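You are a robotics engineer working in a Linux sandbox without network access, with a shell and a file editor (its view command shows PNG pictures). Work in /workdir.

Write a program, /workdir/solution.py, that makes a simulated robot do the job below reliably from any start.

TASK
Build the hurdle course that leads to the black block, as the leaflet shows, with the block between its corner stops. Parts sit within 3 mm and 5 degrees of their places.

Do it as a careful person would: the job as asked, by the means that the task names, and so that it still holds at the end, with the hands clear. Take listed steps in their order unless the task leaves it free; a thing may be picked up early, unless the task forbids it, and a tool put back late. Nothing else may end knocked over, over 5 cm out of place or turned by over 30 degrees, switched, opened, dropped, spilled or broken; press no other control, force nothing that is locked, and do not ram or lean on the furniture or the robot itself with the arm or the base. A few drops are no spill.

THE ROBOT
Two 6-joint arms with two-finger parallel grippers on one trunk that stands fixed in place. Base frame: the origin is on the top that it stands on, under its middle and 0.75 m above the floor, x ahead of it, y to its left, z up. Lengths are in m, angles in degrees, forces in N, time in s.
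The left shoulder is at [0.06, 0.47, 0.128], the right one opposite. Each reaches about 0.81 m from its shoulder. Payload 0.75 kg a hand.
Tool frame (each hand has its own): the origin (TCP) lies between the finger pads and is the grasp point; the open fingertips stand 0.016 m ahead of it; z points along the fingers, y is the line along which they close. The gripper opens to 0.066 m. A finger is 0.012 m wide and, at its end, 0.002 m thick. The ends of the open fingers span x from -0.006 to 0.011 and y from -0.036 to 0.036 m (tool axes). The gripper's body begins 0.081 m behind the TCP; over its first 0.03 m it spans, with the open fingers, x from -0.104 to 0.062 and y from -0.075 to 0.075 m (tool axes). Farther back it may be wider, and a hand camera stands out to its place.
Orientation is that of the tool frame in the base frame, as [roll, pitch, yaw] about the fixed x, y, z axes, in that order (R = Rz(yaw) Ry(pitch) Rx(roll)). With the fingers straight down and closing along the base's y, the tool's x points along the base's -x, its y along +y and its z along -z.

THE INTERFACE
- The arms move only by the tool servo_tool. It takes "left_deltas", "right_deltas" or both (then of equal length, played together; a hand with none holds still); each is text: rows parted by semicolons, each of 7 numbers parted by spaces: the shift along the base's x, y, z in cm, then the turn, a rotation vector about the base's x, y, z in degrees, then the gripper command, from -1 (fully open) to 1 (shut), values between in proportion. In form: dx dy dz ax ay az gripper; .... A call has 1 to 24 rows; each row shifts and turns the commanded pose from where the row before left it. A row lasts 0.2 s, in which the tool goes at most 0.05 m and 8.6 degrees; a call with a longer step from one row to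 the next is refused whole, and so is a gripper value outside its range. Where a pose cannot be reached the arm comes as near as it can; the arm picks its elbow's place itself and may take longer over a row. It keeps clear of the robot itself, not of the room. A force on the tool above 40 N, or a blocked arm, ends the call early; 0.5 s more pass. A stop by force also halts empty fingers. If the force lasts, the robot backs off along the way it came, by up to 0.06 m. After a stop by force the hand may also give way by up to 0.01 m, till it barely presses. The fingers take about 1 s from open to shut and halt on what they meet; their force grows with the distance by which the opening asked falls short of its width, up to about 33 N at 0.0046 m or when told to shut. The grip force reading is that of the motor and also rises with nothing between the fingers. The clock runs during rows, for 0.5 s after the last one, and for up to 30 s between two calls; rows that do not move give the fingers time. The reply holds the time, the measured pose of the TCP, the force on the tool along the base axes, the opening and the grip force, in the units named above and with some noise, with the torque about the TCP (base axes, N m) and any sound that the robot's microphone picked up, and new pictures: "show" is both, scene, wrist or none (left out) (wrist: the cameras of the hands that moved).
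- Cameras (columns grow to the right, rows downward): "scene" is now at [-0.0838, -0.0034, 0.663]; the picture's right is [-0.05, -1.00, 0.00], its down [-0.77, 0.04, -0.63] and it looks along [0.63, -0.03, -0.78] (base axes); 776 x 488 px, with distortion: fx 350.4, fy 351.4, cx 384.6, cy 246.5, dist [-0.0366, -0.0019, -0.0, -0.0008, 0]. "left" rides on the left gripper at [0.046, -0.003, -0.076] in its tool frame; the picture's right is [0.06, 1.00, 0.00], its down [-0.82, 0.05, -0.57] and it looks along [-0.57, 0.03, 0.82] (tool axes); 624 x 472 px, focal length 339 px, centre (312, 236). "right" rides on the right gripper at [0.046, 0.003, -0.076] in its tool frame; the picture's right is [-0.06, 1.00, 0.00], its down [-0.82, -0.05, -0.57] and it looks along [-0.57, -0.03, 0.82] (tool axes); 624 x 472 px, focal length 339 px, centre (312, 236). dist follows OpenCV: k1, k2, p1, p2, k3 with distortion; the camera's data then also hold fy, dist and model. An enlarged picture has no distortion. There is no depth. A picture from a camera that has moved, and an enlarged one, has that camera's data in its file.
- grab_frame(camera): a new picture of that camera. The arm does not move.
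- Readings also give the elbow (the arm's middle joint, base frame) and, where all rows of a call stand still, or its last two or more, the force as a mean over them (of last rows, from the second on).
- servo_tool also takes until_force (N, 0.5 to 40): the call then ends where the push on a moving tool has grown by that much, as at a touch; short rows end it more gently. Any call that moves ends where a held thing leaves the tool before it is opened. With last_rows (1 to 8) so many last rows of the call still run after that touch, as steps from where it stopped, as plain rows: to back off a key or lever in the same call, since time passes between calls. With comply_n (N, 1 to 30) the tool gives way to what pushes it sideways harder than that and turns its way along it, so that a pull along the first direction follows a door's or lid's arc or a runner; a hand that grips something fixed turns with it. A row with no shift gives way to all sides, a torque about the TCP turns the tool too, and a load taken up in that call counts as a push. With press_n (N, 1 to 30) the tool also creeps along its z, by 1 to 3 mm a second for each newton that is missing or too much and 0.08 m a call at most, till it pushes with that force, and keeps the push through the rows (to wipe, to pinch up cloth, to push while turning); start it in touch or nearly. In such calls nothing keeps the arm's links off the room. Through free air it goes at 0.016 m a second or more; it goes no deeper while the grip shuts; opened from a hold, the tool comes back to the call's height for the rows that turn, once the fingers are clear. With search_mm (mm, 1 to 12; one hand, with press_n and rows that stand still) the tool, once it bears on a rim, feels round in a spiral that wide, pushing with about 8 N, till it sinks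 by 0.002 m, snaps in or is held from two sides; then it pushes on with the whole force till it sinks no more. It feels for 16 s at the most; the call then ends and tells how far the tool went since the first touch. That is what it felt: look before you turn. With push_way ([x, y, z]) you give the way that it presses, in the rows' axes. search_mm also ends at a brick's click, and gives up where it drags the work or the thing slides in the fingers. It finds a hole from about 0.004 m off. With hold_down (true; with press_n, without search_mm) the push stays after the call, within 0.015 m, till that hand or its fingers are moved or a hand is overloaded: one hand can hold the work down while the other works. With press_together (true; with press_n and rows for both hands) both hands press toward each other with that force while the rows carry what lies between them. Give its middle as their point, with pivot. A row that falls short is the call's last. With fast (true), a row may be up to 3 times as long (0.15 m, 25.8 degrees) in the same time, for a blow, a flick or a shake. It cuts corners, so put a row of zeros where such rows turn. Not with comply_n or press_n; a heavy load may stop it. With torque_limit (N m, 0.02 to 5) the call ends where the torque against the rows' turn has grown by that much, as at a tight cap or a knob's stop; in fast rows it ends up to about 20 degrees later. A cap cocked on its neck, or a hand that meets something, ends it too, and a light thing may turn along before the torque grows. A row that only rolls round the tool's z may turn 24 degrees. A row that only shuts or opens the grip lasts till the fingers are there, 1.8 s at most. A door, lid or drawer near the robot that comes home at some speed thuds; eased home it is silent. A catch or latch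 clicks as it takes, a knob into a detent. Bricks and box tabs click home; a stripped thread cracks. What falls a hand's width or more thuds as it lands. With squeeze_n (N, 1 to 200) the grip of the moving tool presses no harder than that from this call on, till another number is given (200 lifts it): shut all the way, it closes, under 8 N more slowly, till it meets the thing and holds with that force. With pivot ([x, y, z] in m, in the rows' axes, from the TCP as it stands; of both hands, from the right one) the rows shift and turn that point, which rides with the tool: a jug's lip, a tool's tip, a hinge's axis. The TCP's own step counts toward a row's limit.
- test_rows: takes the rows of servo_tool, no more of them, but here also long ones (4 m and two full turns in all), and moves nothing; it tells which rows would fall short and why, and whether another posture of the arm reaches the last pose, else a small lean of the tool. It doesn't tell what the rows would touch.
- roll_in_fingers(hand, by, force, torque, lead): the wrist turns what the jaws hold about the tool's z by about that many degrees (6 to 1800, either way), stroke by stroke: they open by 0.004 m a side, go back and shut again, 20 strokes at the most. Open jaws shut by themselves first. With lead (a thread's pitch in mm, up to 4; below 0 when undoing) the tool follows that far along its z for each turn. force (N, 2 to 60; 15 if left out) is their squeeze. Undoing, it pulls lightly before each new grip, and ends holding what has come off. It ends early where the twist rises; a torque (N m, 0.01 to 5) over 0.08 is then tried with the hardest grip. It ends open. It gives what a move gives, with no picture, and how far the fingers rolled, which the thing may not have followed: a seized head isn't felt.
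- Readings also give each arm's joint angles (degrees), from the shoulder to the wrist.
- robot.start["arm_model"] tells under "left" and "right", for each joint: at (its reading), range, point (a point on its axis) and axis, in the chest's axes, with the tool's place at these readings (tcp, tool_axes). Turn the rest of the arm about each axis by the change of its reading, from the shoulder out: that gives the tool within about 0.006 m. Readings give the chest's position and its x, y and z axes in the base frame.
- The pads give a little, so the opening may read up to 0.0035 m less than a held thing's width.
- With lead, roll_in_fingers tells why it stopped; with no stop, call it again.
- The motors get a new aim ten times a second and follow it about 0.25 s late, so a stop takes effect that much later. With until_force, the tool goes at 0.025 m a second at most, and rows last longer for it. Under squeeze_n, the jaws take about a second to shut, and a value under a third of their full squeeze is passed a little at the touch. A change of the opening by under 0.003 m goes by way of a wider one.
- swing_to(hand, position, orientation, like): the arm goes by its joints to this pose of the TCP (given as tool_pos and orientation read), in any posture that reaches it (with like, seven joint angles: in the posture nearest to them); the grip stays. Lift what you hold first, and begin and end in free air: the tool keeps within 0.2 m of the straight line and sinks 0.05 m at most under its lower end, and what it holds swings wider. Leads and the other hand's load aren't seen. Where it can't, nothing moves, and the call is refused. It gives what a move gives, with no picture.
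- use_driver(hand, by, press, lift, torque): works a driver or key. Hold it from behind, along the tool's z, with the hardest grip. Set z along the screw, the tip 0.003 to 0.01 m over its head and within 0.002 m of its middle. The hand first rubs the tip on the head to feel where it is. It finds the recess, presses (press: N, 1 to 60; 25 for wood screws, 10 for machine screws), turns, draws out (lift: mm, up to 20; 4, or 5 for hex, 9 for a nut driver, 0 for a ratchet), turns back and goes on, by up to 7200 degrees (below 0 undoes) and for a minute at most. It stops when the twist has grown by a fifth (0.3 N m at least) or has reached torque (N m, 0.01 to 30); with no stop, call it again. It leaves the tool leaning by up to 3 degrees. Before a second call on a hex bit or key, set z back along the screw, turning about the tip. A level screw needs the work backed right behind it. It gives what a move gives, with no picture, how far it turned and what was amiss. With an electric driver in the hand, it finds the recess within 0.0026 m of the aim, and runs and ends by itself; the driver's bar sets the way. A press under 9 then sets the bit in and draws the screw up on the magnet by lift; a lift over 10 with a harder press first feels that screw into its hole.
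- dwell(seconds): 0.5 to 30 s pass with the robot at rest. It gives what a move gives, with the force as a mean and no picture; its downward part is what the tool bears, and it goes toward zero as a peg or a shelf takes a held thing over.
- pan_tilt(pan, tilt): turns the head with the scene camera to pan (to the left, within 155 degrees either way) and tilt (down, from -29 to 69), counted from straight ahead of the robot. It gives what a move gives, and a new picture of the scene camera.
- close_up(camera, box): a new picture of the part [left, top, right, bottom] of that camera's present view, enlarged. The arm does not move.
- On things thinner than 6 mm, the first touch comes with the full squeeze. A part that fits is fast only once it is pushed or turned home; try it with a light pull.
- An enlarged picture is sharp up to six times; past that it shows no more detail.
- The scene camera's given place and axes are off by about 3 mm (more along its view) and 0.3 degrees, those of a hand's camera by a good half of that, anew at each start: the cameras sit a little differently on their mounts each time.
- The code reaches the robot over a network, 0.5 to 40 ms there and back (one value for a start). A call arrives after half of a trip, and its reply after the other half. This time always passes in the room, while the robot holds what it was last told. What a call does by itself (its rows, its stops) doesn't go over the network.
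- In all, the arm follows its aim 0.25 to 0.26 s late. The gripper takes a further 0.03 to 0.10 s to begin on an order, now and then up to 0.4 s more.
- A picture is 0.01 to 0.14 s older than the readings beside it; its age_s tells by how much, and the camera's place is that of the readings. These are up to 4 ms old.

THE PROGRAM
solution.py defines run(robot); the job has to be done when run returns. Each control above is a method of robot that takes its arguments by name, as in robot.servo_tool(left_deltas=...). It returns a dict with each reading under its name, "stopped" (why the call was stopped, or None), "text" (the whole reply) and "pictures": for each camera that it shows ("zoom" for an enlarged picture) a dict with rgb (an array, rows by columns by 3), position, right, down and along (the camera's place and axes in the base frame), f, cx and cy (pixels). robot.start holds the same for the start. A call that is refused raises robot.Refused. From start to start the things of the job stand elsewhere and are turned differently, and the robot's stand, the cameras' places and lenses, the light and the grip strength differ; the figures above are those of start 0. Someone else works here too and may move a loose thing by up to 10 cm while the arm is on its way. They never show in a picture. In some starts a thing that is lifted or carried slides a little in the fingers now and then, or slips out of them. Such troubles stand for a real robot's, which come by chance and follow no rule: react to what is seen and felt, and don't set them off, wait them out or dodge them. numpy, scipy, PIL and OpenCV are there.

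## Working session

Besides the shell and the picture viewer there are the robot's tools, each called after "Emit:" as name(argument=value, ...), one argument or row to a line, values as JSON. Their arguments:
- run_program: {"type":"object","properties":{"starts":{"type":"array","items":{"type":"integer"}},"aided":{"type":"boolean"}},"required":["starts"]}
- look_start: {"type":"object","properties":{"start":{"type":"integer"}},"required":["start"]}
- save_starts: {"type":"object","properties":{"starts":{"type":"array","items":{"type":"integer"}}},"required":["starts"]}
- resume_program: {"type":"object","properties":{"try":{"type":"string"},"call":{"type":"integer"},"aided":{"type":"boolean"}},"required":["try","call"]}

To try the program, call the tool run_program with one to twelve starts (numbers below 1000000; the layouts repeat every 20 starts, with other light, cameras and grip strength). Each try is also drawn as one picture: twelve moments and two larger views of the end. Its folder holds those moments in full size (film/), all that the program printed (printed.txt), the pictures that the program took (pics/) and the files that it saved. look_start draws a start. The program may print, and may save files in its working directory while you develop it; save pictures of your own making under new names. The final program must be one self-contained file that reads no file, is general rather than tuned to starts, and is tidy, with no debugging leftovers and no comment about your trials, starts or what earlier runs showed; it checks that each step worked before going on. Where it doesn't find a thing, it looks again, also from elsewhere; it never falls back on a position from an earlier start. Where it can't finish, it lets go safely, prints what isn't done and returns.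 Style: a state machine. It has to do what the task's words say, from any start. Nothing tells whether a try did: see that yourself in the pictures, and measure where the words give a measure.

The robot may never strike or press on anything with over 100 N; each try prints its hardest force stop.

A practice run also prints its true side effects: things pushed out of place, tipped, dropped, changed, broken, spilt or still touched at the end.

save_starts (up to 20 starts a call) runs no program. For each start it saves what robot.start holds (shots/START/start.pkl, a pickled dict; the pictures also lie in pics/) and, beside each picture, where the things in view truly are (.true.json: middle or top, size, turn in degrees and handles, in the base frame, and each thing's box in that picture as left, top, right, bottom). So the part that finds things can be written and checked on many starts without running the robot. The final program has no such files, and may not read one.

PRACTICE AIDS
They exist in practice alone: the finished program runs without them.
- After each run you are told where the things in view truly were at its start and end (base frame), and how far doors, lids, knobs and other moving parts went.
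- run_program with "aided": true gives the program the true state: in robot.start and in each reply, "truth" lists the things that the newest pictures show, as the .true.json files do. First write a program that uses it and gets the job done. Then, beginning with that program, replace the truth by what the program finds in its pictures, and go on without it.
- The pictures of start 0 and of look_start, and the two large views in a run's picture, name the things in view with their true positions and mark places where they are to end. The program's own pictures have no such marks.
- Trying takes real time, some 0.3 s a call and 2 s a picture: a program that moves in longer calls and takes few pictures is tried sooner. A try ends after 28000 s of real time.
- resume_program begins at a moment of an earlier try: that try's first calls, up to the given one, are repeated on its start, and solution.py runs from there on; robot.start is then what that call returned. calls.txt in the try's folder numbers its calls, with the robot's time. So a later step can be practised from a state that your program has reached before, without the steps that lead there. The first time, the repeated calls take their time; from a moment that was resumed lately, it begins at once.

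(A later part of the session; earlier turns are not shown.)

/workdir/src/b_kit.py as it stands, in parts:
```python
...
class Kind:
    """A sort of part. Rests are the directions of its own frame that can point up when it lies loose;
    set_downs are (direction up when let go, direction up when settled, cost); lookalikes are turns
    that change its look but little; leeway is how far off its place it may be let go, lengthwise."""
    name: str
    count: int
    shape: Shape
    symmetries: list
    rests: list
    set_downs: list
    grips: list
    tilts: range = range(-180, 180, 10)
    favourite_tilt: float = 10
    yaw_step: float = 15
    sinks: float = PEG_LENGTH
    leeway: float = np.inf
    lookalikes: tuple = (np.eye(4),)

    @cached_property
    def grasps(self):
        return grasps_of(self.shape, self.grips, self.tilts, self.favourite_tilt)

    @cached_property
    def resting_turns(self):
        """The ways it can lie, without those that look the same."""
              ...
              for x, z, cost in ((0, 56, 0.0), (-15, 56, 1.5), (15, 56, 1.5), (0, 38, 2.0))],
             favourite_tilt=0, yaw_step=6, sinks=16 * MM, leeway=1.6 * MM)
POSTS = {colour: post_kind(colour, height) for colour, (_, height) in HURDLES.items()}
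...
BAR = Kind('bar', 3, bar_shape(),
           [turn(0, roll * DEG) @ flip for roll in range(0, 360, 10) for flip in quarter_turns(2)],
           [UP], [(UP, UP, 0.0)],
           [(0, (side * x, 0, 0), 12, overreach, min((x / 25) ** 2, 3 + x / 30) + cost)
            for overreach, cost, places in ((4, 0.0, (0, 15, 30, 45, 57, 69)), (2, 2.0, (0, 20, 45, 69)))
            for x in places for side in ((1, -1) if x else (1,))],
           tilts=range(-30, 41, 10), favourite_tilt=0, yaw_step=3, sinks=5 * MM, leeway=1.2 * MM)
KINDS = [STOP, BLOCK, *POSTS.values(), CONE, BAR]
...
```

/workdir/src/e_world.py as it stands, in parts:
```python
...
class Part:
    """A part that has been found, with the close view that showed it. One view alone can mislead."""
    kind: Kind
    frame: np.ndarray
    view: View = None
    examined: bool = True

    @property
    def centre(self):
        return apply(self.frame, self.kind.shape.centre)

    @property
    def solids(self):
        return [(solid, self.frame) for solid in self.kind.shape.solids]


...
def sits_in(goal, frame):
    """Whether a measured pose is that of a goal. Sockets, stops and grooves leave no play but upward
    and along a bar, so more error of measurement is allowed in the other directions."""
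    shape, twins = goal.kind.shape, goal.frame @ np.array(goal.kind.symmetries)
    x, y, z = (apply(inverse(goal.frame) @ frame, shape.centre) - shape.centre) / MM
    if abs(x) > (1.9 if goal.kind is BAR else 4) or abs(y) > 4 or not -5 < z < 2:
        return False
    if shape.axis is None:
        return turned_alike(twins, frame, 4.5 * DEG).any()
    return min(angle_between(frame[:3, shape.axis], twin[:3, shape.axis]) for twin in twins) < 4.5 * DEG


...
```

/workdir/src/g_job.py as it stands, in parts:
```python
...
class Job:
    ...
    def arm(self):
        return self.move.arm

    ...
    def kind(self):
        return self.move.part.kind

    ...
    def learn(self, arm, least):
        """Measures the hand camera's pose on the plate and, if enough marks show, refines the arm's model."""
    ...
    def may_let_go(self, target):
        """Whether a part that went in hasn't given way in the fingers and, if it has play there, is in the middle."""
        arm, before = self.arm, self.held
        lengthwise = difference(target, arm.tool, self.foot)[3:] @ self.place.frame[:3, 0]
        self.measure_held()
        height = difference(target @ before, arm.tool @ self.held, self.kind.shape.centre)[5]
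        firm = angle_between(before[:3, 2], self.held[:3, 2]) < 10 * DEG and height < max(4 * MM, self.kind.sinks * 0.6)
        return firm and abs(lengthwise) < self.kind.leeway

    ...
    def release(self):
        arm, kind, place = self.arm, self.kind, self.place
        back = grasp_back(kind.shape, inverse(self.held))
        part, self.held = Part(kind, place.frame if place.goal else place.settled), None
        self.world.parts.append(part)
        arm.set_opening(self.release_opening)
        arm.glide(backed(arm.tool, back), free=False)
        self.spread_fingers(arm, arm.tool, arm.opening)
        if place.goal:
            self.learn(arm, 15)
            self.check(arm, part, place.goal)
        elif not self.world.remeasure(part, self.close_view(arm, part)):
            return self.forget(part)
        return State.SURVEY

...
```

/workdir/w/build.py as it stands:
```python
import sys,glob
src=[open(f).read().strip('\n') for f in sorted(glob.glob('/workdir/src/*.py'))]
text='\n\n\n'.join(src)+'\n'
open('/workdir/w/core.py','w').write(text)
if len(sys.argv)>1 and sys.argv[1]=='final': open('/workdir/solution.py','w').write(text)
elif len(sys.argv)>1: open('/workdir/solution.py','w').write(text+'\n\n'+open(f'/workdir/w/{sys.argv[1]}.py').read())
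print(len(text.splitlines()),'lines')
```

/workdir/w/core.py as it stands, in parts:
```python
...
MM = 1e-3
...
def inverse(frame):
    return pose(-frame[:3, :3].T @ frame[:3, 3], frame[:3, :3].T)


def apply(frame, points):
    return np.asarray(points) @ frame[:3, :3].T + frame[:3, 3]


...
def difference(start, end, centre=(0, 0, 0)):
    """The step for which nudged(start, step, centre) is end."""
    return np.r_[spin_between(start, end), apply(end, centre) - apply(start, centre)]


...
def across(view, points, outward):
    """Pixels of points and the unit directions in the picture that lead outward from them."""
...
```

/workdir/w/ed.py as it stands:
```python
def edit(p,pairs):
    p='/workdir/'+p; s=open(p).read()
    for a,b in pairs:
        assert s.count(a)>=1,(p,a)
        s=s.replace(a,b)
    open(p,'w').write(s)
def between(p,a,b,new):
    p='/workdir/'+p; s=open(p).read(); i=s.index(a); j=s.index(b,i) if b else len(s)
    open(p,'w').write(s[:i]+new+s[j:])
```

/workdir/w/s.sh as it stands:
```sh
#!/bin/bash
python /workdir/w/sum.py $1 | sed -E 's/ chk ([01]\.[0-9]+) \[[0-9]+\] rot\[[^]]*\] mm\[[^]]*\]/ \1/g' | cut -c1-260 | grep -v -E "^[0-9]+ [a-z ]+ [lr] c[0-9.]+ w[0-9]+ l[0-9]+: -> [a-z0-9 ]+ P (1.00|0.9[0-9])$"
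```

```bash
cd /workdir && cp -r src w/src_bak_0612 && python - <<'E'
import sys
sys.path.insert(0,'/workdir/w')
from ed import *
edit('src/b_kit.py',[
("that change its look but little; leeway is how far off its place it may be let go, lengthwise.",
 "that change its look but little; leeway is how far off its place it may be let go, lengthwise and across."),
("    leeway: float = np.inf\n","    leeway: tuple = (np.inf, np.inf)\n"),
("leeway=1.6 * MM)","leeway=(1.6 * MM, 1.6 * MM))"),
("leeway=1.2 * MM)","leeway=(1.2 * MM, np.inf))"),
("""    frame: np.ndarray
    name: str


def course_goals""","""    frame: np.ndarray
    name: str
    seatings: int = 0


def course_goals"""),
])
edit('src/e_world.py',[
('''    """Whether a measured pose is that of a goal. Sockets, stops and grooves leave no play but upward
    and along a bar, so more error of measurement is allowed in the other directions."""
    shape, twins = goal.kind.shape, goal.frame @ np.array(goal.kind.symmetries)
    x, y, z = (apply(inverse(goal.frame) @ frame, shape.centre) - shape.centre) / MM
    if abs(x) > (1.9 if goal.kind is BAR else 4) or abs(y) > 4 or not -5 < z < 2:
        return False
''','''    """Whether a measured pose is that of a goal. More error of measurement is allowed in the directions
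    that leave the part no play; in the others, the margin to the 3 mm shrinks with each new seating."""
    shape, twins = goal.kind.shape, goal.frame @ np.array(goal.kind.symmetries)
    x, y, z = (apply(inverse(goal.frame) @ frame, shape.centre) - shape.centre) / MM
    shifted_by = np.linalg.norm((x, y) * np.isfinite(goal.kind.leeway))
    if shifted_by > min(1.8 + 0.2 * max(goal.seatings, 1), 2.7) or max(abs(x), abs(y)) > 4 or not -5 < z < 2:
        return False
'''),
])
edit('src/g_job.py',[
("""        lengthwise = difference(target, arm.tool, self.foot)[3:] @ self.place.frame[:3, 0]
""","""        offset = difference(target, arm.tool, self.foot)[3:] @ self.place.frame[:3, :2]
"""),
("return firm and abs(lengthwise) < self.kind.leeway","return firm and np.linalg.norm(offset / self.kind.leeway) < 1"),
("""        if place.goal:
            self.learn(arm, 15)
""","""        if place.goal:
            place.goal.seatings += 1
            self.learn(arm, 15)
"""),
])
E
python w/build.py dev && awk 'length>120' src/*.py | wc -l; cat w/s.sh; cat w/dev.py | head -150
```

```text
2374 lines
0
#!/bin/bash
python /workdir/w/sum.py $1 | sed -E 's/ chk ([01]\.[0-9]+) \[[0-9]+\] rot\[[^]]*\] mm\[[^]]*\]/ \1/g' | cut -c1-260 | grep -v -E "^[0-9]+ [a-z ]+ [lr] c[0-9.]+ w[0-9]+ l[0-9]+: -> [a-z0-9 ]+ P (1.00|0.9[0-9])$"
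# ======== development harness (not part of the final program)
import pickle, time, os, sys, traceback, json
np.set_printoptions(precision=2, suppress=True, linewidth=200)
CFG = json.load(open('/workdir/w/cfg.json'))
LOGF = None
def log(*w):
    LOGF.write('[%4d %4.0f] ' % (REC.n, time.time() - T0) + ' '.join('%.2f' % x if isinstance(x, (float, np.floating)) else str(x) for x in w) + '\n'); LOGF.flush()
def fmt(d): return 'rot%s mm%s' % (np.round(d[:3] / DEG, 1), np.round(d[3:] / MM, 1))
class Rec:
    def __init__(s, robot):
        s.robot, s.Refused, s.start, s.n, s.truth, s.calls = robot, robot.Refused, robot.start, 0, [], []
    def __getattr__(s, name):
        f = getattr(s.robot, name)
        def call(**k):
            r = f(**k); s.n += 1
            if r.get('truth'): s.truth = r['truth']
            s.calls.append((s.n, name, k, {a: b for a, b in r.items() if a != 'pictures'}))
            if r.get('stopped'): log('STOPPED', r['stopped'])
            if 'sound' in r.get('text', '').lower(): log('SOUND', [l for l in r['text'].split('\n') if 'sound' in l.lower()])
            return r
        return call
SHARED = {'racks': RACKS, 'body': HAND_BODY, 'peg': [PEG]}
CLASSES = (Job, World, Arm, Part, Move, Place, Goal, View, Solid, Grasps, Fit)
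def freeze(o, memo):
    if o is REC: return ('@robot',)
    if isinstance(o, Kind): return ('@kind', o.name)
    if isinstance(o, State): return ('@state', o.name)
    if isinstance(o, Solid):
        for n, L in SHARED.items():
            for i, x in enumerate(L):
                if x is o: return ('@solid', n, i)
    if isinstance(o, CLASSES):
        if id(o) not in memo:
            memo[id(o)] = d = {'@cls': type(o).__name__}
            for k, v in o.__dict__.items():
                if isinstance(o, View) and k in ('maps', 'grey'): v = {}
                if isinstance(o, View) and k == 'grey': continue
                if isinstance(o, View) and k == 'rgb': v = cv2.imencode('.jpg', (v * 128).clip(0, 255).astype('u1'), [cv2.IMWRITE_JPEG_QUALITY, 97, cv2.IMWRITE_JPEG_SAMPLING_FACTOR, cv2.IMWRITE_JPEG_SAMPLING_FACTOR_444])[1]
                d[k] = freeze(v, memo)
        return memo[id(o)]
    if isinstance(o, (Counter, defaultdict)): return o
    if isinstance(o, (list, tuple, set)): return type(o)(freeze(x, memo) for x in o)
    if isinstance(o, dict): return {k: freeze(v, memo) for k, v in o.items()}
    return o
def thaw(o, memo):
    if isinstance(o, tuple) and o and isinstance(o[0], str) and o[0].startswith('@'):
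        return REC if o[0] == '@robot' else next(k for k in KINDS if k.name == o[1]) if o[0] == '@kind' else State[o[1]] if o[0] == '@state' else SHARED[o[1]][o[2]]
    if isinstance(o, dict) and '@cls' in o:
        if id(o) not in memo:
            memo[id(o)] = x = object.__new__(globals()[o['@cls']])
            for k, v in o.items():
                if k != '@cls': x.__dict__[k] = thaw(v, memo)
            if o['@cls'] == 'View': x.rgb = (x.rgb if x.rgb.ndim == 3 else cv2.imdecode(x.rgb, 1)).astype('f4') / 128
        return memo[id(o)]
    if isinstance(o, (Counter, defaultdict)): return o
    if isinstance(o, (list, tuple, set)): return type(o)(thaw(x, memo) for x in o)
    if isinstance(o, dict): return {k: thaw(v, memo) for k, v in o.items()}
    return o
def draw_fit(name, shape, frame, views):
    ims = []
    for v in views:
        im = (np.sqrt(v.rgb[:, :, ::-1].clip(0)) * 220).clip(0, 255).astype('u1').copy()
        pts, _ = shape.outline(apply(inverse(frame), v.eye), max(1.0 * MM, shape.size / 40)); P = apply(frame, pts); ok = v.shows(P)
        for u, k in zip(v.project(P).clip(-9e3, 9e3), ok): cv2.circle(im, (int(u[0] * 16), int(u[1] * 16)), 18, (0, 255, 0) if k else (255, 0, 255), -1, cv2.LINE_AA, 4)
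        ims.append(cv2.resize(im, None, fx=400 / im.shape[0], fy=400 / im.shape[0], interpolation=cv2.INTER_AREA)[:400])
    cv2.imwrite('dbg/%04d_%s.jpg' % (REC.n, name), np.hstack(ims))
def truth_gap(kind, frame, job):
    T = [t for t in REC.truth if 'centre' in t and t['name'].split()[-1] == kind.name.split()[-1]]
    if not T: return ''
    off = np.r_[job.world.plate[:2, 3] - (np.round((job.world.plate[:2, 3] - [.03, 0]) / .05) * .05 + [.03, 0]), 0]
    c = apply(frame, kind.shape.centre) - off; t = min(T, key=lambda t: np.linalg.norm(c - t['centre']))
    return 'truth e=%s tilt %.0f/%s yaw %.1f/%s' % (np.round((c - t['centre']) / MM, 1), angle_between(frame[:3, 2], UP) / DEG, t['tilt'], np.arctan2(frame[1, 0], frame[0, 0]) / DEG, t['yaw'])
_fit_part = fit_part
LASTFIT = {}
def fit_part(shape, guess, views, *a, **k):
    f = _fit_part(shape, guess, views, *a, **k); LASTFIT['views'] = views; LASTFIT['fit'] = f
    return f
def wrap(cls, name):
    def deco(g):
        old = getattr(cls, name)
        setattr(cls, name, lambda self, *a, **k: g(self, old, *a, **k))
    return deco
@wrap(Job, 'push_home')
def _(s, old, target):
    k = len(MOVES); n = REC.n; ok = old(s, target); foot = apply(s.held, (0, 0, -PEG_LENGTH if PEG in s.kind.shape.solids else 0))
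    log('  push', ok, ' '.join(('' if m[5] else '*') + str((difference(target, m[8], foot)[3:] / MM).round(1)).replace('  ', ' ') for m in MOVES[k:])); return ok
@wrap(Job, 'check')
def _(s, old, arm, part, goal):
    before = part.frame; old(s, arm, part, goal); f = LASTFIT['seated']
    log('  check', goal.name, f.match, f.hits, fmt(difference(before, f.frame, part.kind.shape.centre)))
    draw_fit('chk', part.kind.shape, f.frame, LASTFIT['views'])
@wrap(Arm, 'learn')
def _(s, old, sighting):
    d = difference(s.tool @ s.mount, sighting.frame); old(s, sighting)
    log('  learn', s.side, sighting.count, sighting.match, 'before', fmt(d), 'after', fmt(difference(s.tool @ s.mount, sighting.frame)))
@wrap(Arm, 'follow')
def _(s, old, legs, stride, free=True):
    try: old(s, legs, stride, free)
    finally:
        r = REC.calls[-1][3]; end = np.atleast_2d(legs[-1])[-1]
        MOVES.append((REC.n, s.side, s.reading.copy(), s.way.copy(), None if s.command is None else joints_of(inverse(s.shoulder) @ s.command), free, stride, end - s.joints, s.tool))
        if CFG.get('moves'): log('    move', s.side[0], 'str%.0f' % (stride / MM), 'miss', fmt(difference(s.tools_at(end), s.tool)), 'F', np.array(r.get(s.side + '_wrist_force')), 'w', s.opening / MM)
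MOVES = []
@wrap(World, 'remeasure')
def _(s, old, part, view):
    before = part.frame; LASTFIT['again'] = A = []; ok = old(s, part, view); f = next((x[1] for x in A if x[1].frame is part.frame), A[0][1])
    log('  remeasure', part.kind.name, ok, f.matches, f.hits, 'merits', np.sort([x[0] for x in A])[::-1][:3], fmt(difference(before, part.frame, part.kind.shape.centre)), truth_gap(part.kind, part.frame, JOB))
    draw_fit('pre', part.kind.shape, part.frame, [view] + ([part.view] if part.view else [])); return ok
@wrap(Job, 'measure_held')
def _(s, old, *a):
    before = s.held; old(s, *a); f = LASTFIT['held']
    log('  held', f.matches, f.hits, fmt(difference(before, s.held, s.kind.shape.centre)), 'w', s.arm.opening / MM, truth_gap(s.kind, s.arm.tool @ s.held, s))
    draw_fit('held', s.kind.shape, s.held, LASTFIT['views'])
_fit_again, _fit_alike = fit_again, fit_alike
def fit_again(*a):
    r = _fit_again(*a); LASTFIT.setdefault('again', []).append(r); return r
def fit_alike(*a):
    f = LASTFIT['alike'] = _fit_alike(*a)
    return f
@wrap(World, 'fit_seated')
def _(s, old, part, view, sigma):
    f = LASTFIT['seated'] = old(s, part, view, sigma)
    if JOB.state is not State.RELEASE: log('  verify', part.kind.shape.colour, f.match, f.counts, fmt(difference(part.frame, f.frame, part.kind.shape.centre)))
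    return f
_fit_held = fit_held
def fit_held(*a):
    LASTFIT['held'] = _fit_held(*a); return LASTFIT['held']
_sight_plate = sight_plate
def sight_plate(views, plate, *a, **k):
    g = _sight_plate(views, plate, *a, **k)
    if JOB.state is not State.CALIBRATE or g.match < 0.7: log('  sight', g.count, g.match, fmt(difference(views[0].frame, g.frame)))
    return g
_print = print
def print(*a, **k):
    log('PRINT', *a); _print(*a, **k)
    if sys.exc_info()[0] and not issubclass(sys.exc_info()[0], (Interrupted, REC.Refused)): log(traceback.format_exc())
def run(robot):
    global REC, LOGF, T0, JOB
    os.makedirs('dbg', exist_ok=True); os.makedirs('st', exist_ok=True); LOGF = open('log.txt', 'w'); T0 = time.time(); REC = Rec(robot)
    if CFG.get('resume'):
        d = pickle.load(open(CFG['resume'], 'rb')); REC.start = d['start']; REC.n = d['n']; JOB = thaw(d['job'], {}); JOB.__dict__.setdefault('misses', defaultdict(list))
    else: JOB = Job(REC)
    steps = 0
    try:
        while JOB.state is not State.DONE:
            st = JOB.state
            if st in (State.CHOOSE, State.CARRY, State.SEAT) and CFG.get('save', 1):
                pickle.dump(dict(job=freeze(JOB, {}), start=REC.start, n=REC.n), open('st/%04d_%s.pkl' % (REC.n, st.name), 'wb'))
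            if st is State.CHOOSE:
                done = sum(bool(JOB.world.part_in(g)) for g in JOB.world.goals); log('== done', done, 'known', len(JOB.world.parts))
```

Emit:
run_program(
  starts=[140,141,142,143,144,145],
)

```text
start 140: the program ran to its end; ended at 1100 s after 748 calls; force stops 0; side effects: none; picture: runs/029_start140/film.png
truly, at the start (base frame, m): corner stop middle [0.427, -0.225, 0.023], turned -97.0 degrees; corner stop middle [0.419, -0.287, 0.023], turned -97.0 degrees; corner stop middle [0.411, -0.351, 0.023], turned -97.0 degrees; corner stop middle [0.501, -0.397, 0.007], turned -27.0 degrees; block middle [0.484, -0.062, 0.038], turned -154.0 degrees; hurdle post middle [0.459, 0.472, 0.067], turned -101.0 degrees; hurdle post middle [0.39, 0.485, 0.067], turned -101.0 degrees; striped bar middle [0.23, -0.366, 0.014], turned 93.0 degrees; hurdle post middle [0.443, 0.388, 0.053], turned -101.0 degrees; hurdle post middle [0.374, 0.401, 0.053], turned -101.0 degrees; striped bar middle [0.281, -0.488, 0.006], turned 117.0 degrees; hurdle post middle [0.49, 0.04, 0.03], turned 174.0 degrees; hurdle post middle [0.324, 0.371, 0.038], turned 137.0 degrees; striped bar middle [0.548, -0.36, 0.006], turned -2.0 degrees; start cone middle [0.533, -0.184, 0.023], turned -164.0 degrees; course plate middle [0.33, 0.05, 0.009], turned -90.0 degrees
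truly, at the end (base frame, m): corner stop middle [0.279, -0.033, 0.021], turned -90.0 degrees; corner stop middle [0.279, -0.083, 0.021], turned 0.0 degrees; corner stop middle [0.381, -0.033, 0.021], turned 179.0 degrees; corner stop middle [0.381, -0.083, 0.021], turned 89.0 degrees; block middle [0.329, -0.057, 0.056], turned -90.0 degrees; hurdle post middle [0.271, 0.026, 0.065], turned -90.0 degrees; hurdle post middle [0.389, 0.026, 0.065], turned 90.0 degrees; striped bar middle [0.331, 0.146, 0.068], turned 90.0 degrees; hurdle post middle [0.389, 0.086, 0.051], turned -90.0 degrees; hurdle post middle [0.271, 0.086, 0.051], turned -90.0 degrees; striped bar middle [0.33, 0.086, 0.096], turned -90.0 degrees; hurdle post middle [0.389, 0.146, 0.037], turned 90.0 degrees; hurdle post middle [0.271, 0.146, 0.037], turned 90.0 degrees; striped bar middle [0.33, 0.026, 0.124], turned 90.0 degrees; start cone middle [0.33, 0.192, 0.03], turned -89.0 degrees
truly, parts that move: cardboard flap turns from 0 (shut) to 150 (open) degrees: -0 at the start, -0 to -0 on the way, -0 at the end; right table drawer slides from 0 (shut) to 330 (open) mm: 0 at the start, 0 to 0 on the way, 0 at the end
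The start cone is not where it was.

start 141: the program ran to its end; ended at 1052 s after 700 calls; force stops 0; side effects: none; picture: runs/029_start141/film.png
truly, at the start (base frame, m): corner stop middle [0.431, -0.142, 0.007], turned -21.0 degrees; corner stop middle [0.416, -0.294, 0.023], turned -88.0 degrees; corner stop middle [0.418, -0.358, 0.023], turned -88.0 degrees; corner stop middle [0.421, -0.421, 0.023], turned -88.0 degrees; block middle [0.445, -0.007, 0.038], turned -93.0 degrees; hurdle post middle [0.412, 0.412, 0.067], turned -101.0 degrees; hurdle post middle [0.343, 0.426, 0.067], turned -101.0 degrees; striped bar middle [0.192, -0.225, 0.014], turned -170.0 degrees; hurdle post middle [0.395, 0.329, 0.053], turned -101.0 degrees; hurdle post middle [0.327, 0.342, 0.053], turned -101.0 degrees; striped bar middle [0.279, -0.338, 0.014], turned -5.0 degrees; hurdle post middle [0.192, 0.266, 0.038], turned 171.0 degrees; hurdle post middle [0.445, -0.097, 0.03], turned -26.0 degrees; striped bar middle [0.447, -0.517, 0.006], turned -60.0 degrees; start cone middle [0.261, -0.471, 0.023], turned -28.0 degrees; course plate middle [0.28, 0.0, 0.009], turned -90.0 degrees
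truly, at the end (base frame, m): corner stop middle [0.229, -0.083, 0.021], turned -90.0 degrees; corner stop middle [0.331, -0.083, 0.021], turned -180.0 degrees; corner stop middle [0.229, -0.132, 0.021], turned 0.0 degrees; block middle [0.279, -0.108, 0.056], turned 90.0 degrees; hurdle post middle [0.339, -0.024, 0.065], turned -90.0 degrees; hurdle post middle [0.221, -0.024, 0.065], turned -90.0 degrees; striped bar middle [0.28, 0.096, 0.068], turned 90.0 degrees; hurdle post middle [0.339, 0.036, 0.051], turned -90.0 degrees; hurdle post middle [0.221, 0.036, 0.051], turned -90.0 degrees; striped bar middle [0.281, 0.036, 0.096], turned -90.0 degrees; hurdle post middle [0.221, 0.096, 0.037], turned 90.0 degrees; hurdle post middle [0.339, 0.096, 0.037], turned -90.0 degrees; striped bar middle [0.281, -0.024, 0.124], turned 90.0 degrees; start cone middle [0.28, 0.142, 0.03], turned -90.0 degrees
truly, parts that move: cardboard flap turns from 0 (shut) to 150 (open) degrees: -0 at the start, -0 to -0 on the way, -0 at the end

start 142: the program ran to its end; ended at 1109 s after 743 calls; force stops 0; side effects: none; picture: runs/029_start142/film.png
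truly, at the start (base frame, m): corner stop middle [0.468, -0.193, 0.023], turned -90.0 degrees; corner stop middle [0.468, -0.256, 0.023], turned -90.0 degrees; corner stop middle [0.468, -0.32, 0.023], turned -90.0 degrees; corner stop middle [0.474, -0.485, 0.007], turned 126.0 degrees; block middle [0.494, 0.046, 0.038], turned -89.0 degrees; hurdle post middle [0.46, 0.465, 0.067], turned -90.0 degrees; hurdle post middle [0.39, 0.465, 0.067], turned -90.0 degrees; striped bar middle [0.273, -0.369, 0.014], turned 99.0 degrees; hurdle post middle [0.46, 0.38, 0.053], turned -90.0 degrees; hurdle post middle [0.39, 0.38, 0.053], turned -90.0 degrees; striped bar middle [0.266, -0.132, 0.006], turned -91.0 degrees; hurdle post middle [0.426, 0.529, 0.03], turned -20.0 degrees; hurdle post middle [0.49, 0.293, 0.038], turned -69.0 degrees; striped bar middle [0.533, -0.421, 0.006], turned 174.0 degrees; start cone middle [0.57, -0.305, 0.023], turned -145.0 degrees; course plate middle [0.33, 0.05, 0.009], turned -90.0 degrees
truly, at the end (base frame, m): corner stop middle [0.279, -0.033, 0.021], turned -89.0 degrees; corner stop middle [0.279, -0.082, 0.021], turned 1.0 degrees; corner stop middle [0.381, -0.083, 0.021], turned 91.0 degrees; corner stop middle [0.381, -0.034, 0.021], turned -179.0 degrees; block middle [0.331, -0.058, 0.056], turned -90.0 degrees; hurdle post middle [0.389, 0.026, 0.065], turned -90.0 degrees; hurdle post middle [0.271, 0.026, 0.065], turned -89.0 degrees; striped bar middle [0.33, 0.146, 0.068], turned 90.0 degrees; hurdle post middle [0.389, 0.086, 0.051], turned -90.0 degrees; hurdle post middle [0.271, 0.086, 0.051], turned -90.0 degrees; striped bar middle [0.331, 0.026, 0.124], turned -90.0 degrees; hurdle post middle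 [0.271, 0.146, 0.037], turned -90.0 degrees; hurdle post middle [0.389, 0.146, 0.037], turned -90.0 degrees; striped bar middle [0.331, 0.086, 0.096], turned 90.0 degrees; start cone middle [0.33, 0.192, 0.03], turned 0.0 degrees
truly, parts that move: cardboard flap turns from 0 (shut) to 150 (open) degrees: -0 at the start, -0 to -0 on the way, -0 at the end

start 143: the program ran to its end; ended at 974 s after 657 calls; force stops 0; side effects: none; picture: runs/029_start143/film.png
truly, at the start (base frame, m): corner stop middle [0.414, -0.106, 0.007], turned 130.0 degrees; corner stop middle [0.418, -0.256, 0.023], turned -90.0 degrees; corner stop middle [0.418, -0.32, 0.023], turned -90.0 degrees; block middle [0.442, -0.002, 0.038], turned 131.0 degrees; hurdle post middle [0.393, 0.48, 0.067], turned -89.0 degrees; hurdle post middle [0.323, 0.479, 0.067], turned -89.0 degrees; striped bar middle [0.372, -0.15, 0.014], turned 179.0 degrees; hurdle post middle [0.394, 0.395, 0.053], turned -89.0 degrees; hurdle post middle [0.324, 0.394, 0.053], turned -89.0 degrees; striped bar middle [0.52, -0.252, 0.01], turned 67.0 degrees; hurdle post middle [0.267, 0.391, 0.038], turned -155.0 degrees; hurdle post middle [0.206, 0.389, 0.038], turned 164.0 degrees; striped bar middle [0.306, -0.351, 0.014], turned -77.0 degrees; start cone middle [0.277, -0.22, 0.031], turned 77.0 degrees; course plate middle [0.28, 0.05, 0.009], turned -90.0 degrees; cardboard obstacle middle [0.569, -0.021, 0.1], turned -89.0 degrees
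truly, at the end (base frame, m): corner stop middle [0.331, -0.083, 0.021], turned 90.0 degrees; corner stop middle [0.229, -0.033, 0.021], turned -90.0 degrees; corner stop middle [0.229, -0.083, 0.021], turned 1.0 degrees; corner stop middle [0.331, -0.033, 0.021], turned -180.0 degrees; block middle [0.279, -0.057, 0.056], turned 90.0 degrees; hurdle post middle [0.339, 0.026, 0.065], turned -90.0 degrees; hurdle post middle [0.221, 0.026, 0.065], turned -90.0 degrees; striped bar middle [0.279, 0.146, 0.068], turned 90.0 degrees; hurdle post middle [0.339, 0.086, 0.051], turned -90.0 degrees; hurdle post middle [0.221, 0.086, 0.051], turned -90.0 degrees; striped bar middle [0.281, 0.086, 0.096], turned 90.0 degrees; hurdle post middle [0.221, 0.146, 0.037], turned 90.0 degrees; hurdle post middle [0.339, 0.146, 0.037], turned -90.0 degrees; striped bar middle [0.282, 0.026, 0.124], turned -90.0 degrees; start cone middle [0.28, 0.192, 0.03], turned 0.0 degrees
truly, parts that move: cardboard flap turns from 0 (shut) to 150 (open) degrees: -0 at the start, -0 to -0 on the way, -0 at the end

start 144: the program ran to its end; ended at 992 s after 677 calls; force stops 0; side effects: none; picture: runs/029_start144/film.png
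truly, at the start (base frame, m): corner stop middle [0.418, -0.243, 0.023], turned -90.0 degrees; corner stop middle [0.418, -0.306, 0.023], turned -90.0 degrees; corner stop middle [0.418, -0.37, 0.023], turned -90.0 degrees; corner stop middle [0.418, -0.433, 0.023], turned -90.0 degrees; block middle [0.441, -0.062, 0.038], turned -76.0 degrees; hurdle post middle [0.413, 0.449, 0.067], turned -90.0 degrees; hurdle post middle [0.343, 0.449, 0.067], turned -90.0 degrees; striped bar middle [0.284, -0.453, 0.014], turned -164.0 degrees; hurdle post middle [0.413, 0.364, 0.053], turned -90.0 degrees; hurdle post middle [0.343, 0.364, 0.053], turned -90.0 degrees; striped bar middle [0.387, -0.172, 0.006], turned -78.0 degrees; hurdle post middle [0.412, 0.069, 0.03], turned 53.0 degrees; hurdle post middle [0.287, 0.395, 0.038], turned -158.0 degrees; striped bar middle [0.275, -0.255, 0.014], turned -178.0 degrees; start cone middle [0.353, -0.464, 0.031], turned 133.0 degrees; course plate middle [0.28, 0.0, 0.009], turned -90.0 degrees
truly, at the end (base frame, m): corner stop middle [0.229, -0.083, 0.021], turned -90.0 degrees; corner stop middle [0.331, -0.084, 0.021], turned -179.0 degrees; corner stop middle [0.331, -0.133, 0.021], turned 89.0 degrees; corner stop middle [0.229, -0.132, 0.021], turned 0.0 degrees; block middle [0.278, -0.108, 0.056], turned 90.0 degrees; hurdle post middle [0.221, -0.024, 0.065], turned -90.0 degrees; hurdle post middle [0.339, -0.024, 0.065], turned -90.0 degrees; striped bar middle [0.279, 0.036, 0.096], turned -90.0 degrees; hurdle post middle [0.339, 0.036, 0.051], turned -90.0 degrees; hurdle post middle [0.221, 0.036, 0.051], turned -90.0 degrees; striped bar middle [0.28, -0.024, 0.124], turned 90.0 degrees; hurdle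 post middle [0.339, 0.096, 0.037], turned 90.0 degrees; hurdle post middle [0.221, 0.096, 0.037], turned 90.0 degrees; striped bar middle [0.281, 0.096, 0.068], turned -90.0 degrees; start cone middle [0.28, 0.142, 0.03], turned -93.0 degrees
truly, parts that move: cardboard flap turns from 0 (shut) to 150 (open) degrees: -0 at the start, -0 to -0 on the way, -0 at the end

start 145: the program ran to its end; ended at 928 s after 667 calls; force stops 0; side effects: none; picture: runs/029_start145/film.png
truly, at the start (base frame, m): corner stop middle [0.398, -0.193, 0.023], turned -83.0 degrees; corner stop middle [0.406, -0.256, 0.023], turned -83.0 degrees; corner stop middle [0.414, -0.319, 0.023], turned -83.0 degrees; corner stop middle [0.421, -0.382, 0.023], turned -83.0 degrees; block middle [0.446, 0.12, 0.038], turned -131.0 degrees; hurdle post middle [0.41, 0.465, 0.067], turned -90.0 degrees; hurdle post middle [0.34, 0.465, 0.067], turned -90.0 degrees; striped bar middle [0.491, -0.261, 0.006], turned -2.0 degrees; hurdle post middle [0.41, 0.38, 0.053], turned -90.0 degrees; hurdle post middle [0.34, 0.38, 0.053], turned -90.0 degrees; striped bar middle [0.389, -0.446, 0.012], turned -169.0 degrees; hurdle post middle [0.279, 0.316, 0.038], turned 60.0 degrees; hurdle post middle [0.305, 0.594, 0.03], turned -44.0 degrees; striped bar middle [0.238, -0.357, 0.014], turned -125.0 degrees; start cone middle [0.593, -0.266, 0.023], turned 176.0 degrees; drink bottle cap middle [0.581, -0.414, 0.228], turned -65.0 degrees
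truly, at the end (base frame, m): corner stop middle [0.331, -0.033, 0.021], turned -180.0 degrees; corner stop middle [0.229, -0.034, 0.021], turned -90.0 degrees; corner stop middle [0.331, -0.083, 0.021], turned 90.0 degrees; corner stop middle [0.229, -0.083, 0.021], turned 0.0 degrees; block middle [0.28, -0.057, 0.056], turned -90.0 degrees; hurdle post middle [0.339, 0.026, 0.065], turned -90.0 degrees; hurdle post middle [0.221, 0.026, 0.065], turned -90.0 degrees; striped bar middle [0.28, 0.146, 0.068], turned -90.0 degrees; hurdle post middle [0.339, 0.086, 0.051], turned -90.0 degrees; hurdle post middle [0.221, 0.086, 0.051], turned -90.0 degrees; striped bar middle [0.28, 0.086, 0.096], turned -90.0 degrees; hurdle post middle [0.339, 0.146, 0.037], turned 90.0 degrees; hurdle post middle [0.221, 0.146, 0.037], turned -90.0 degrees; striped bar middle [0.281, 0.026, 0.124], turned -90.0 degrees; start cone middle [0.28, 0.192, 0.03], turned -180.0 degrees
truly, parts that move: cardboard flap turns from 0 (shut) to 150 (open) degrees: -0 at the start, -0 to -0 on the way, -0 at the end
```

```bash
cd /workdir && bash w/s.sh 029 | grep -v "^   verify" | head -70
```

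```text
## 029_start140
271 block l c4.0 w51 l40: (held@283 [0.45, 0.85]) -> block lean 40 P (held@301 [0.48, 0.0]) P (held@310 [0.38, 0.0]) (held@314 [0.46, 0.0]) P 0.98
545 start cone r c8.3 w26 l25: (remeasure@548 [0.0]) !!548 PRINT The start cone is not where it was.
559 start cone r c14.8 w26 l39: -> spot [155. -75.  11.] lean 55
586 start cone l c3.4 w26 l25: -> start cone lean 24 P (held@607 [0.59, 1.0]) 1.00
649 bar r c1.2 w12 l10: re -> bar on the yellow posts lean 20 P 0.90
## 029_start141
221 corner stop r c7.6 w38 l21: -> spot [ 265. -143.   31.] lean 20
471 green post r c5.4 w18 l0: -> spot [ 125. -110.   11.] lean 1
## 029_start142
221 corner stop r c8.3 w38 l0: -> spot [330.   3.  31.] lean 1
513 start cone r c8.3 w26 l25: -> spot [155. -75.  11.] lean 24
540 start cone l c3.4 w26 l25: -> start cone lean 24 P (held@561 [0.56, 1.0]) 1.00
603 bar r c3.5 w12 l20: re re re re rechoose
613 bar r c4.3 w12 l14: re re -> bar on the yellow posts lean 22 P 0.89
651 bar r c5.3 w12 l0: -> spot [155.  75.   6.] lean 0
678 bar l c2.1 w12 l1: re re re -> bar on the blue posts lean 1 P 0.97
## 029_start143
470 start cone r c8.3 w26 l25: -> spot [  90. -150.   11.] lean 24
497 start cone l c3.4 w26 l25: -> start cone lean 24 P (held@519 [0.49, 0.0]) 1.00
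## 029_start144
245 block r c0.4 w51 l10: -> block lean 10 P 0.77
345 yellow post l c0.1 w18 l0: -> near yellow post lean 0 P 0.82
478 start cone r c3.4 w26 l25: (held@489 [0.54, 0.58]) -> spot [  90. -160.   11.] lean 23
610 bar r c0.6 w12 l0: re -> bar on the blue posts lean 1 P 0.97
## 029_start145
248 block l c1.5 w51 l20: -> block lean 20 P 0.81
353 yellow post l c0.1 w18 l0: -> near yellow post lean 1 P 0.80
478 start cone r c8.3 w26 l25: -> spot [  90. -150.   11.] lean 24
576 bar r c1.0 w12 l4: -> bar on the yellow posts lean 20 P 0.83
```

View /workdir/runs/029_start144/film.png

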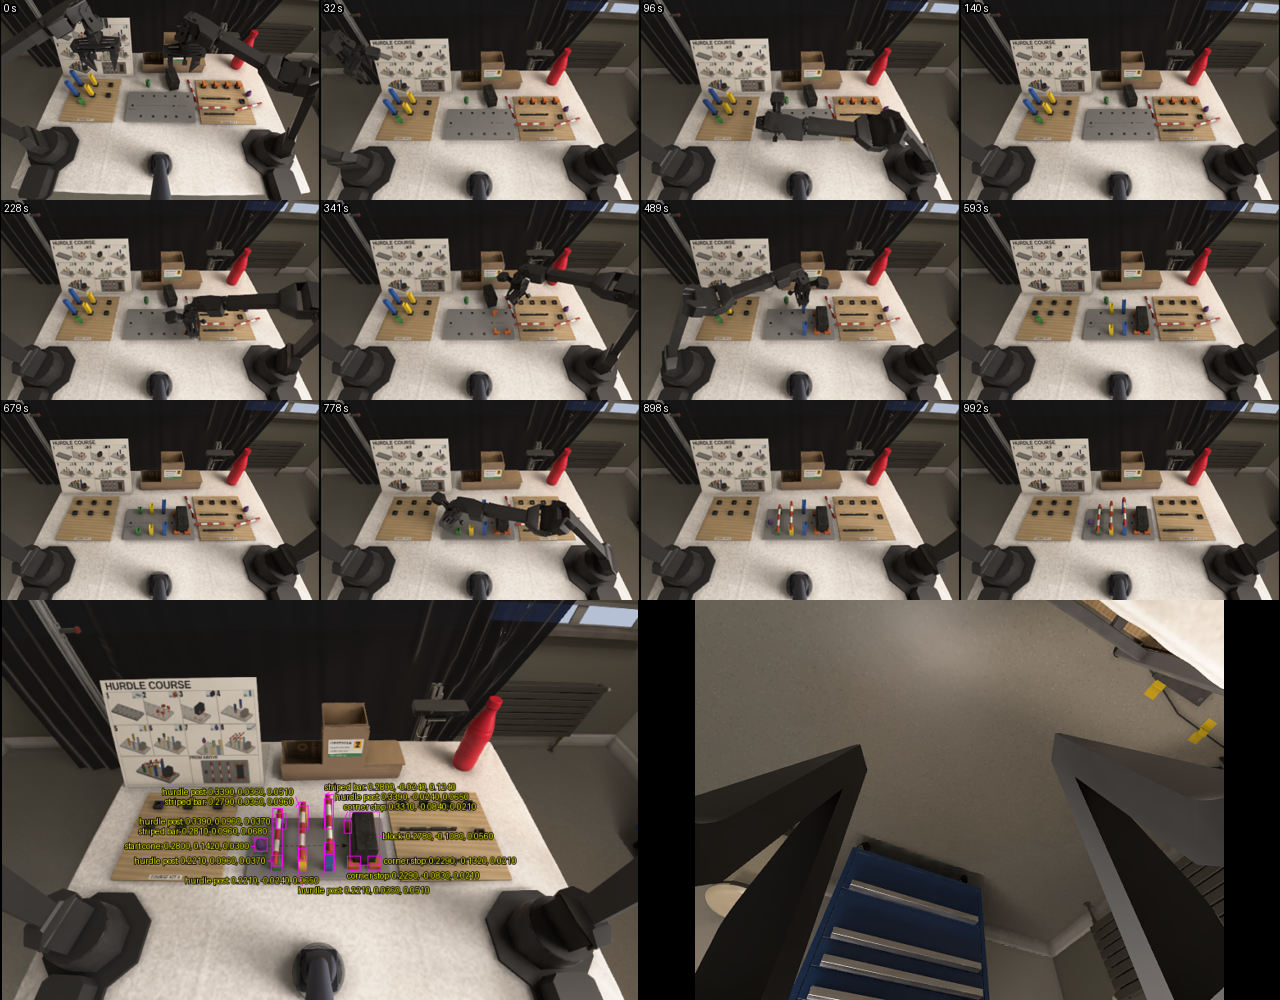

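```bash
cd /workdir && python w/build.py final && wc -l solution.py && grep -n -i -E "open\(|pickle|json|debug|truth|start [0-9]|trial|earlier|runs?\b" solution.py | cut -c1-160; sed -n 1,215p solution.py
```

```text
2374 lines
2374 solution.py
131:        start, run = self.ends[chosen, 0], self.ends[chosen, 1] - self.ends[chosen, 0]
132:        outward = unit(np.cross(run, start - eye))
134:        seen = np.linalg.norm(np.cross(run, unit(start + run / 2 - eye)), axis=1)
138:        return start[edge] + run[edge] * share[:, None] + outward[edge] * self.radius, outward[edge]
1502:        """Fits a part of the course to a close view; which way a post's groove runs doesn't show under a bar."""
1864:SEAT_TRIALS = [(0, 0, 0), (0, 0, 0), (1, 0, 0), (0.5, 0, 1), (0.5, 0, -1), (0, 1.1, 0), (0, -1.1, 0), (0, 0, 0),
1894:    def run(self):
2235:    def next_trial(self, target):
2238:        against, across, turns = SEAT_TRIALS[len(misses) % len(SEAT_TRIALS)]
2281:            if self.push_home(self.next_trial(target)) and self.may_let_go(target):
2373:def run(robot):
2374:    Job(robot).run()
"""Builds the hurdle course of the leaflet with two arms.

The course plate is the measuring gauge: the head camera and both arms are calibrated on its
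holes and markings. Parts are found by fitting their outlines, carried over in one or more
collision-checked grasps, measured in the hand, seated by feel and then checked by eye.
All poses are 4x4 matrices in the base frame, lengths in m and angles in rad.
"""
import copy
import itertools
from collections import Counter, defaultdict
from dataclasses import dataclass
from enum import Enum, auto
from functools import cached_property

import cv2
import numpy as np
from scipy.linalg import block_diag
from scipy.spatial import ConvexHull, cKDTree
from scipy.spatial.transform import Rotation

MM = 1e-3
DEG = np.pi / 180
UP = np.array([0.0, 0.0, 1.0])


# ---------------------------------------------------------------- poses and solids

def pose(position=(0, 0, 0), rotation=None):
    result = np.eye(4)
    result[:3, 3] = position
    if rotation is not None:
        result[:3, :3] = rotation
    return result


def turn(axis, angle):
    """The pose that turns about the x, y or z axis (0, 1 or 2)."""
    i, j = (axis + 1) % 3, (axis + 2) % 3
    result = np.eye(4)
    result[i, i] = result[j, j] = np.cos(angle)
    result[j, i] = np.sin(angle)
    result[i, j] = -result[j, i]
    return result


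def inverse(frame):
    return pose(-frame[:3, :3].T @ frame[:3, 3], frame[:3, :3].T)


def apply(frame, points):
    return np.asarray(points) @ frame[:3, :3].T + frame[:3, 3]


def unit(vectors):
    return vectors / (np.linalg.norm(vectors, axis=-1, keepdims=True) + 1e-12)


def spin(vector):
    return Rotation.from_rotvec(vector).as_matrix()


def spin_between(start, end):
    """The rotation vector, in the outer frame's axes, from one pose to another."""
    return Rotation.from_matrix(end[:3, :3] @ start[:3, :3].T).as_rotvec()


def angle_between(a, b):
    return float(np.arccos(np.clip(unit(np.asarray(a)) @ unit(np.asarray(b)), -1, 1)))


def turned_alike(frames, other, angle):
    """Which of some poses are turned by less than an angle against another."""
    return (frames[..., :3, :3] * other[:3, :3]).sum((-1, -2)) > 1 + 2 * np.cos(angle)


def nudged(frame, step, centre=(0, 0, 0)):
    """The frame turned by step[:3] about its own point centre and shifted by step[3:]."""
    rotation = spin(step[:3]) @ frame[:3, :3]
    return pose(apply(frame, centre) + step[3:] - rotation @ centre, rotation)


def difference(start, end, centre=(0, 0, 0)):
    """The step for which nudged(start, step, centre) is end."""
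    return np.r_[spin_between(start, end), apply(end, centre) - apply(start, centre)]


def shifted(frame, shift):
    return pose(shift) @ frame


def upright_turn(direction):
    """The smallest turn that makes a direction point up."""
    direction = unit(np.asarray(direction, float))
    axis = np.cross(direction, UP)
    axis = unit(axis) if np.linalg.norm(axis) > 1e-6 else np.array([1.0, 0.0, 0.0])
    return pose(rotation=spin(axis * angle_between(direction, UP)))


class Solid:
    """A convex piece: the hull of some points, with its edges rounded outward by a radius."""

    def __init__(self, points, radius=0.0, coloured=True):
        self.points, self.radius, self.coloured = np.asarray(points, float), radius, coloured
        hull = ConvexHull(self.points)
        self.planes = np.unique(hull.equations.round(7), axis=0)
        self.centre = self.points.mean(0)
        self.size = np.linalg.norm(self.points - self.centre, axis=1).max() + radius
        edges = [(sorted(set(corners) & set(hull.simplices[other])), face, other)
                 for face, corners in enumerate(hull.simplices) for other in hull.neighbors[face]
                 if other > face and hull.equations[face, :3] @ hull.equations[other, :3] < 0.99999]
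        self.ends = self.points[[edge[0] for edge in edges]]
        self.sides = hull.equations[[edge[1:] for edge in edges]]

    def depth(self, points):
        """How far points lie inside the piece (below zero outside)."""
        return self.radius - (points @ self.planes[:, :3].T + self.planes[:, 3]).max(-1)

    def pierced(self, eye, points, margin=0.0):
        """Where the rays eye -> points enter the piece, in ray lengths (inf where they miss)."""
        room = 0.55 * self.radius + margin - (self.planes[:, :3] @ eye + self.planes[:, 3])
        slope = (points - eye) @ self.planes[:, :3].T
        cut = room / np.where(abs(slope) < 1e-12, 1e-12, slope)
        enter = np.where(slope <= -1e-12, cut, -np.inf).max(1)
        leave = np.where(slope > -1e-12, cut, np.inf).min(1)
        return np.where((enter < leave) & (leave > 0), enter, np.inf)

    def rim(self, eye, spacing):
        """Points on the outline as seen from eye, with their outward directions."""
        facing = self.sides[..., :3] @ eye + self.sides[..., 3] > 0
        chosen = facing[:, 0] != facing[:, 1]
        start, run = self.ends[chosen, 0], self.ends[chosen, 1] - self.ends[chosen, 0]
        outward = unit(np.cross(run, start - eye))
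        outward *= np.sign(((start - self.centre) * outward).sum(1))[:, None]
        seen = np.linalg.norm(np.cross(run, unit(start + run / 2 - eye)), axis=1)
        count = np.floor(seen / spacing + 0.6).astype(int)
        edge = np.repeat(np.arange(len(count)), count)
        share = (np.arange(len(edge)) - (np.cumsum(count) - count)[edge] + 0.7) / (count[edge] + 0.4)
        return start[edge] + run[edge] * share[:, None] + outward[edge] * self.radius, outward[edge]


def box_points(low, high):
    return np.array(list(itertools.product(*zip(low, high))), float)


def block_solid(low, high, radius=0.0):
    """A box given in mm."""
    return Solid(box_points(np.add(low, radius), np.subtract(high, radius)) * MM, radius * MM)


def round_points(profile, sides=28):
    """A turned shape about z from (height, radius) pairs in mm."""
    angles = np.arange(sides) * 2 * np.pi / sides
    return np.array([(r * np.cos(a), r * np.sin(a), z) for z, r in profile for a in angles]) * MM


def surface_points(points, spacing):
    """Points spread over the hull of some points, its corners included."""
    hull = ConvexHull(points)
    spread = []
    for a, b, c in points[hull.simplices]:
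        count = int(2 * max(np.linalg.norm(side) for side in (a - b, b - c, c - a)) / spacing) + 1
        shares = np.array([(i, j) for i in range(count + 1) for j in range(count + 1 - i)]) / count
        spread.append(a + shares @ np.array([b - a, c - a]))
    spread = np.vstack([points[hull.vertices]] + spread)
    return spread[np.unique(np.round(spread / spacing), axis=0, return_index=True)[1]]


class Shape:
    """A part's body, made of convex pieces. Marks are colour borders on its surface;
    a round body has an axis (0, 1 or 2), and twist is how far a fit may turn it about that."""

    def __init__(self, colour, solids, marks=None, axis=None, twist=None):
        self.colour, self.solids, self.marks, self.axis, self.twist = colour, solids, marks, axis, twist
        signs = box_points((-1, -1, -1), (1, 1, 1)) / np.sqrt(3)
        self.corners = [(s.points[:, None] + signs * s.radius).reshape(-1, 3) if s.radius else s.points
                        for s in solids]
        self.hull = np.vstack(self.corners)
        self.hull = self.hull[ConvexHull(self.hull).vertices]
        self.centre = (self.hull.min(0) + self.hull.max(0)) / 2
        self.size = np.linalg.norm(self.hull - self.centre, axis=1).max()

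    @cached_property
    def cloud(self):
        return np.vstack([surface_points(corners, max(4 * MM, self.size / 10)) for corners in self.corners])

    def outline(self, eye, spacing):
        """Points where the part's colour ends as seen from eye, with the directions out of it."""
        found = []
        for solid in self.solids:
            if solid.coloured:
                points, outward = solid.rim(eye, spacing)
                free = np.ones(len(points), bool)
                for other in self.solids:
                    if other is not solid:
                        free &= np.isinf(other.pierced(eye, points + outward * 0.25 * MM))
                found.append((points[free], outward[free]))
        if self.marks is not None:
            points, outward, normals = self.marks
            facing = (unit(eye - points) * normals).sum(1) > 0.45
            found.append((points[facing], outward[facing]))
        return np.vstack([f[0] for f in found]), np.vstack([f[1] for f in found])

    def lowest(self, frame):
        return apply(frame, self.hull)[:, 2].min()


# ---------------------------------------------------------------- the hand, in the tool frame

OPEN = 66 * MM
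FINGERTIP = 16 * MM
PAD_MIDDLE = 3 * MM
FINGER_SECTIONS = [(16, -1.5, 8.5, 2), (6, -6, 11, 6), (-45, -27, 31, 30), (-81, -30, 34, 32)]
FINGERS = {side: Solid(np.array([(x, side * y, z) for z, low, high, thickness in FINGER_SECTIONS
                                 for x in (low, high) for y in (0, thickness)]) * MM) for side in (-1, 1)}
HAND_BODY = [block_solid((-38, -77, -115), (40, 77, -79)), block_solid((-106, -26, -142), (-30, 26, -82)),
```

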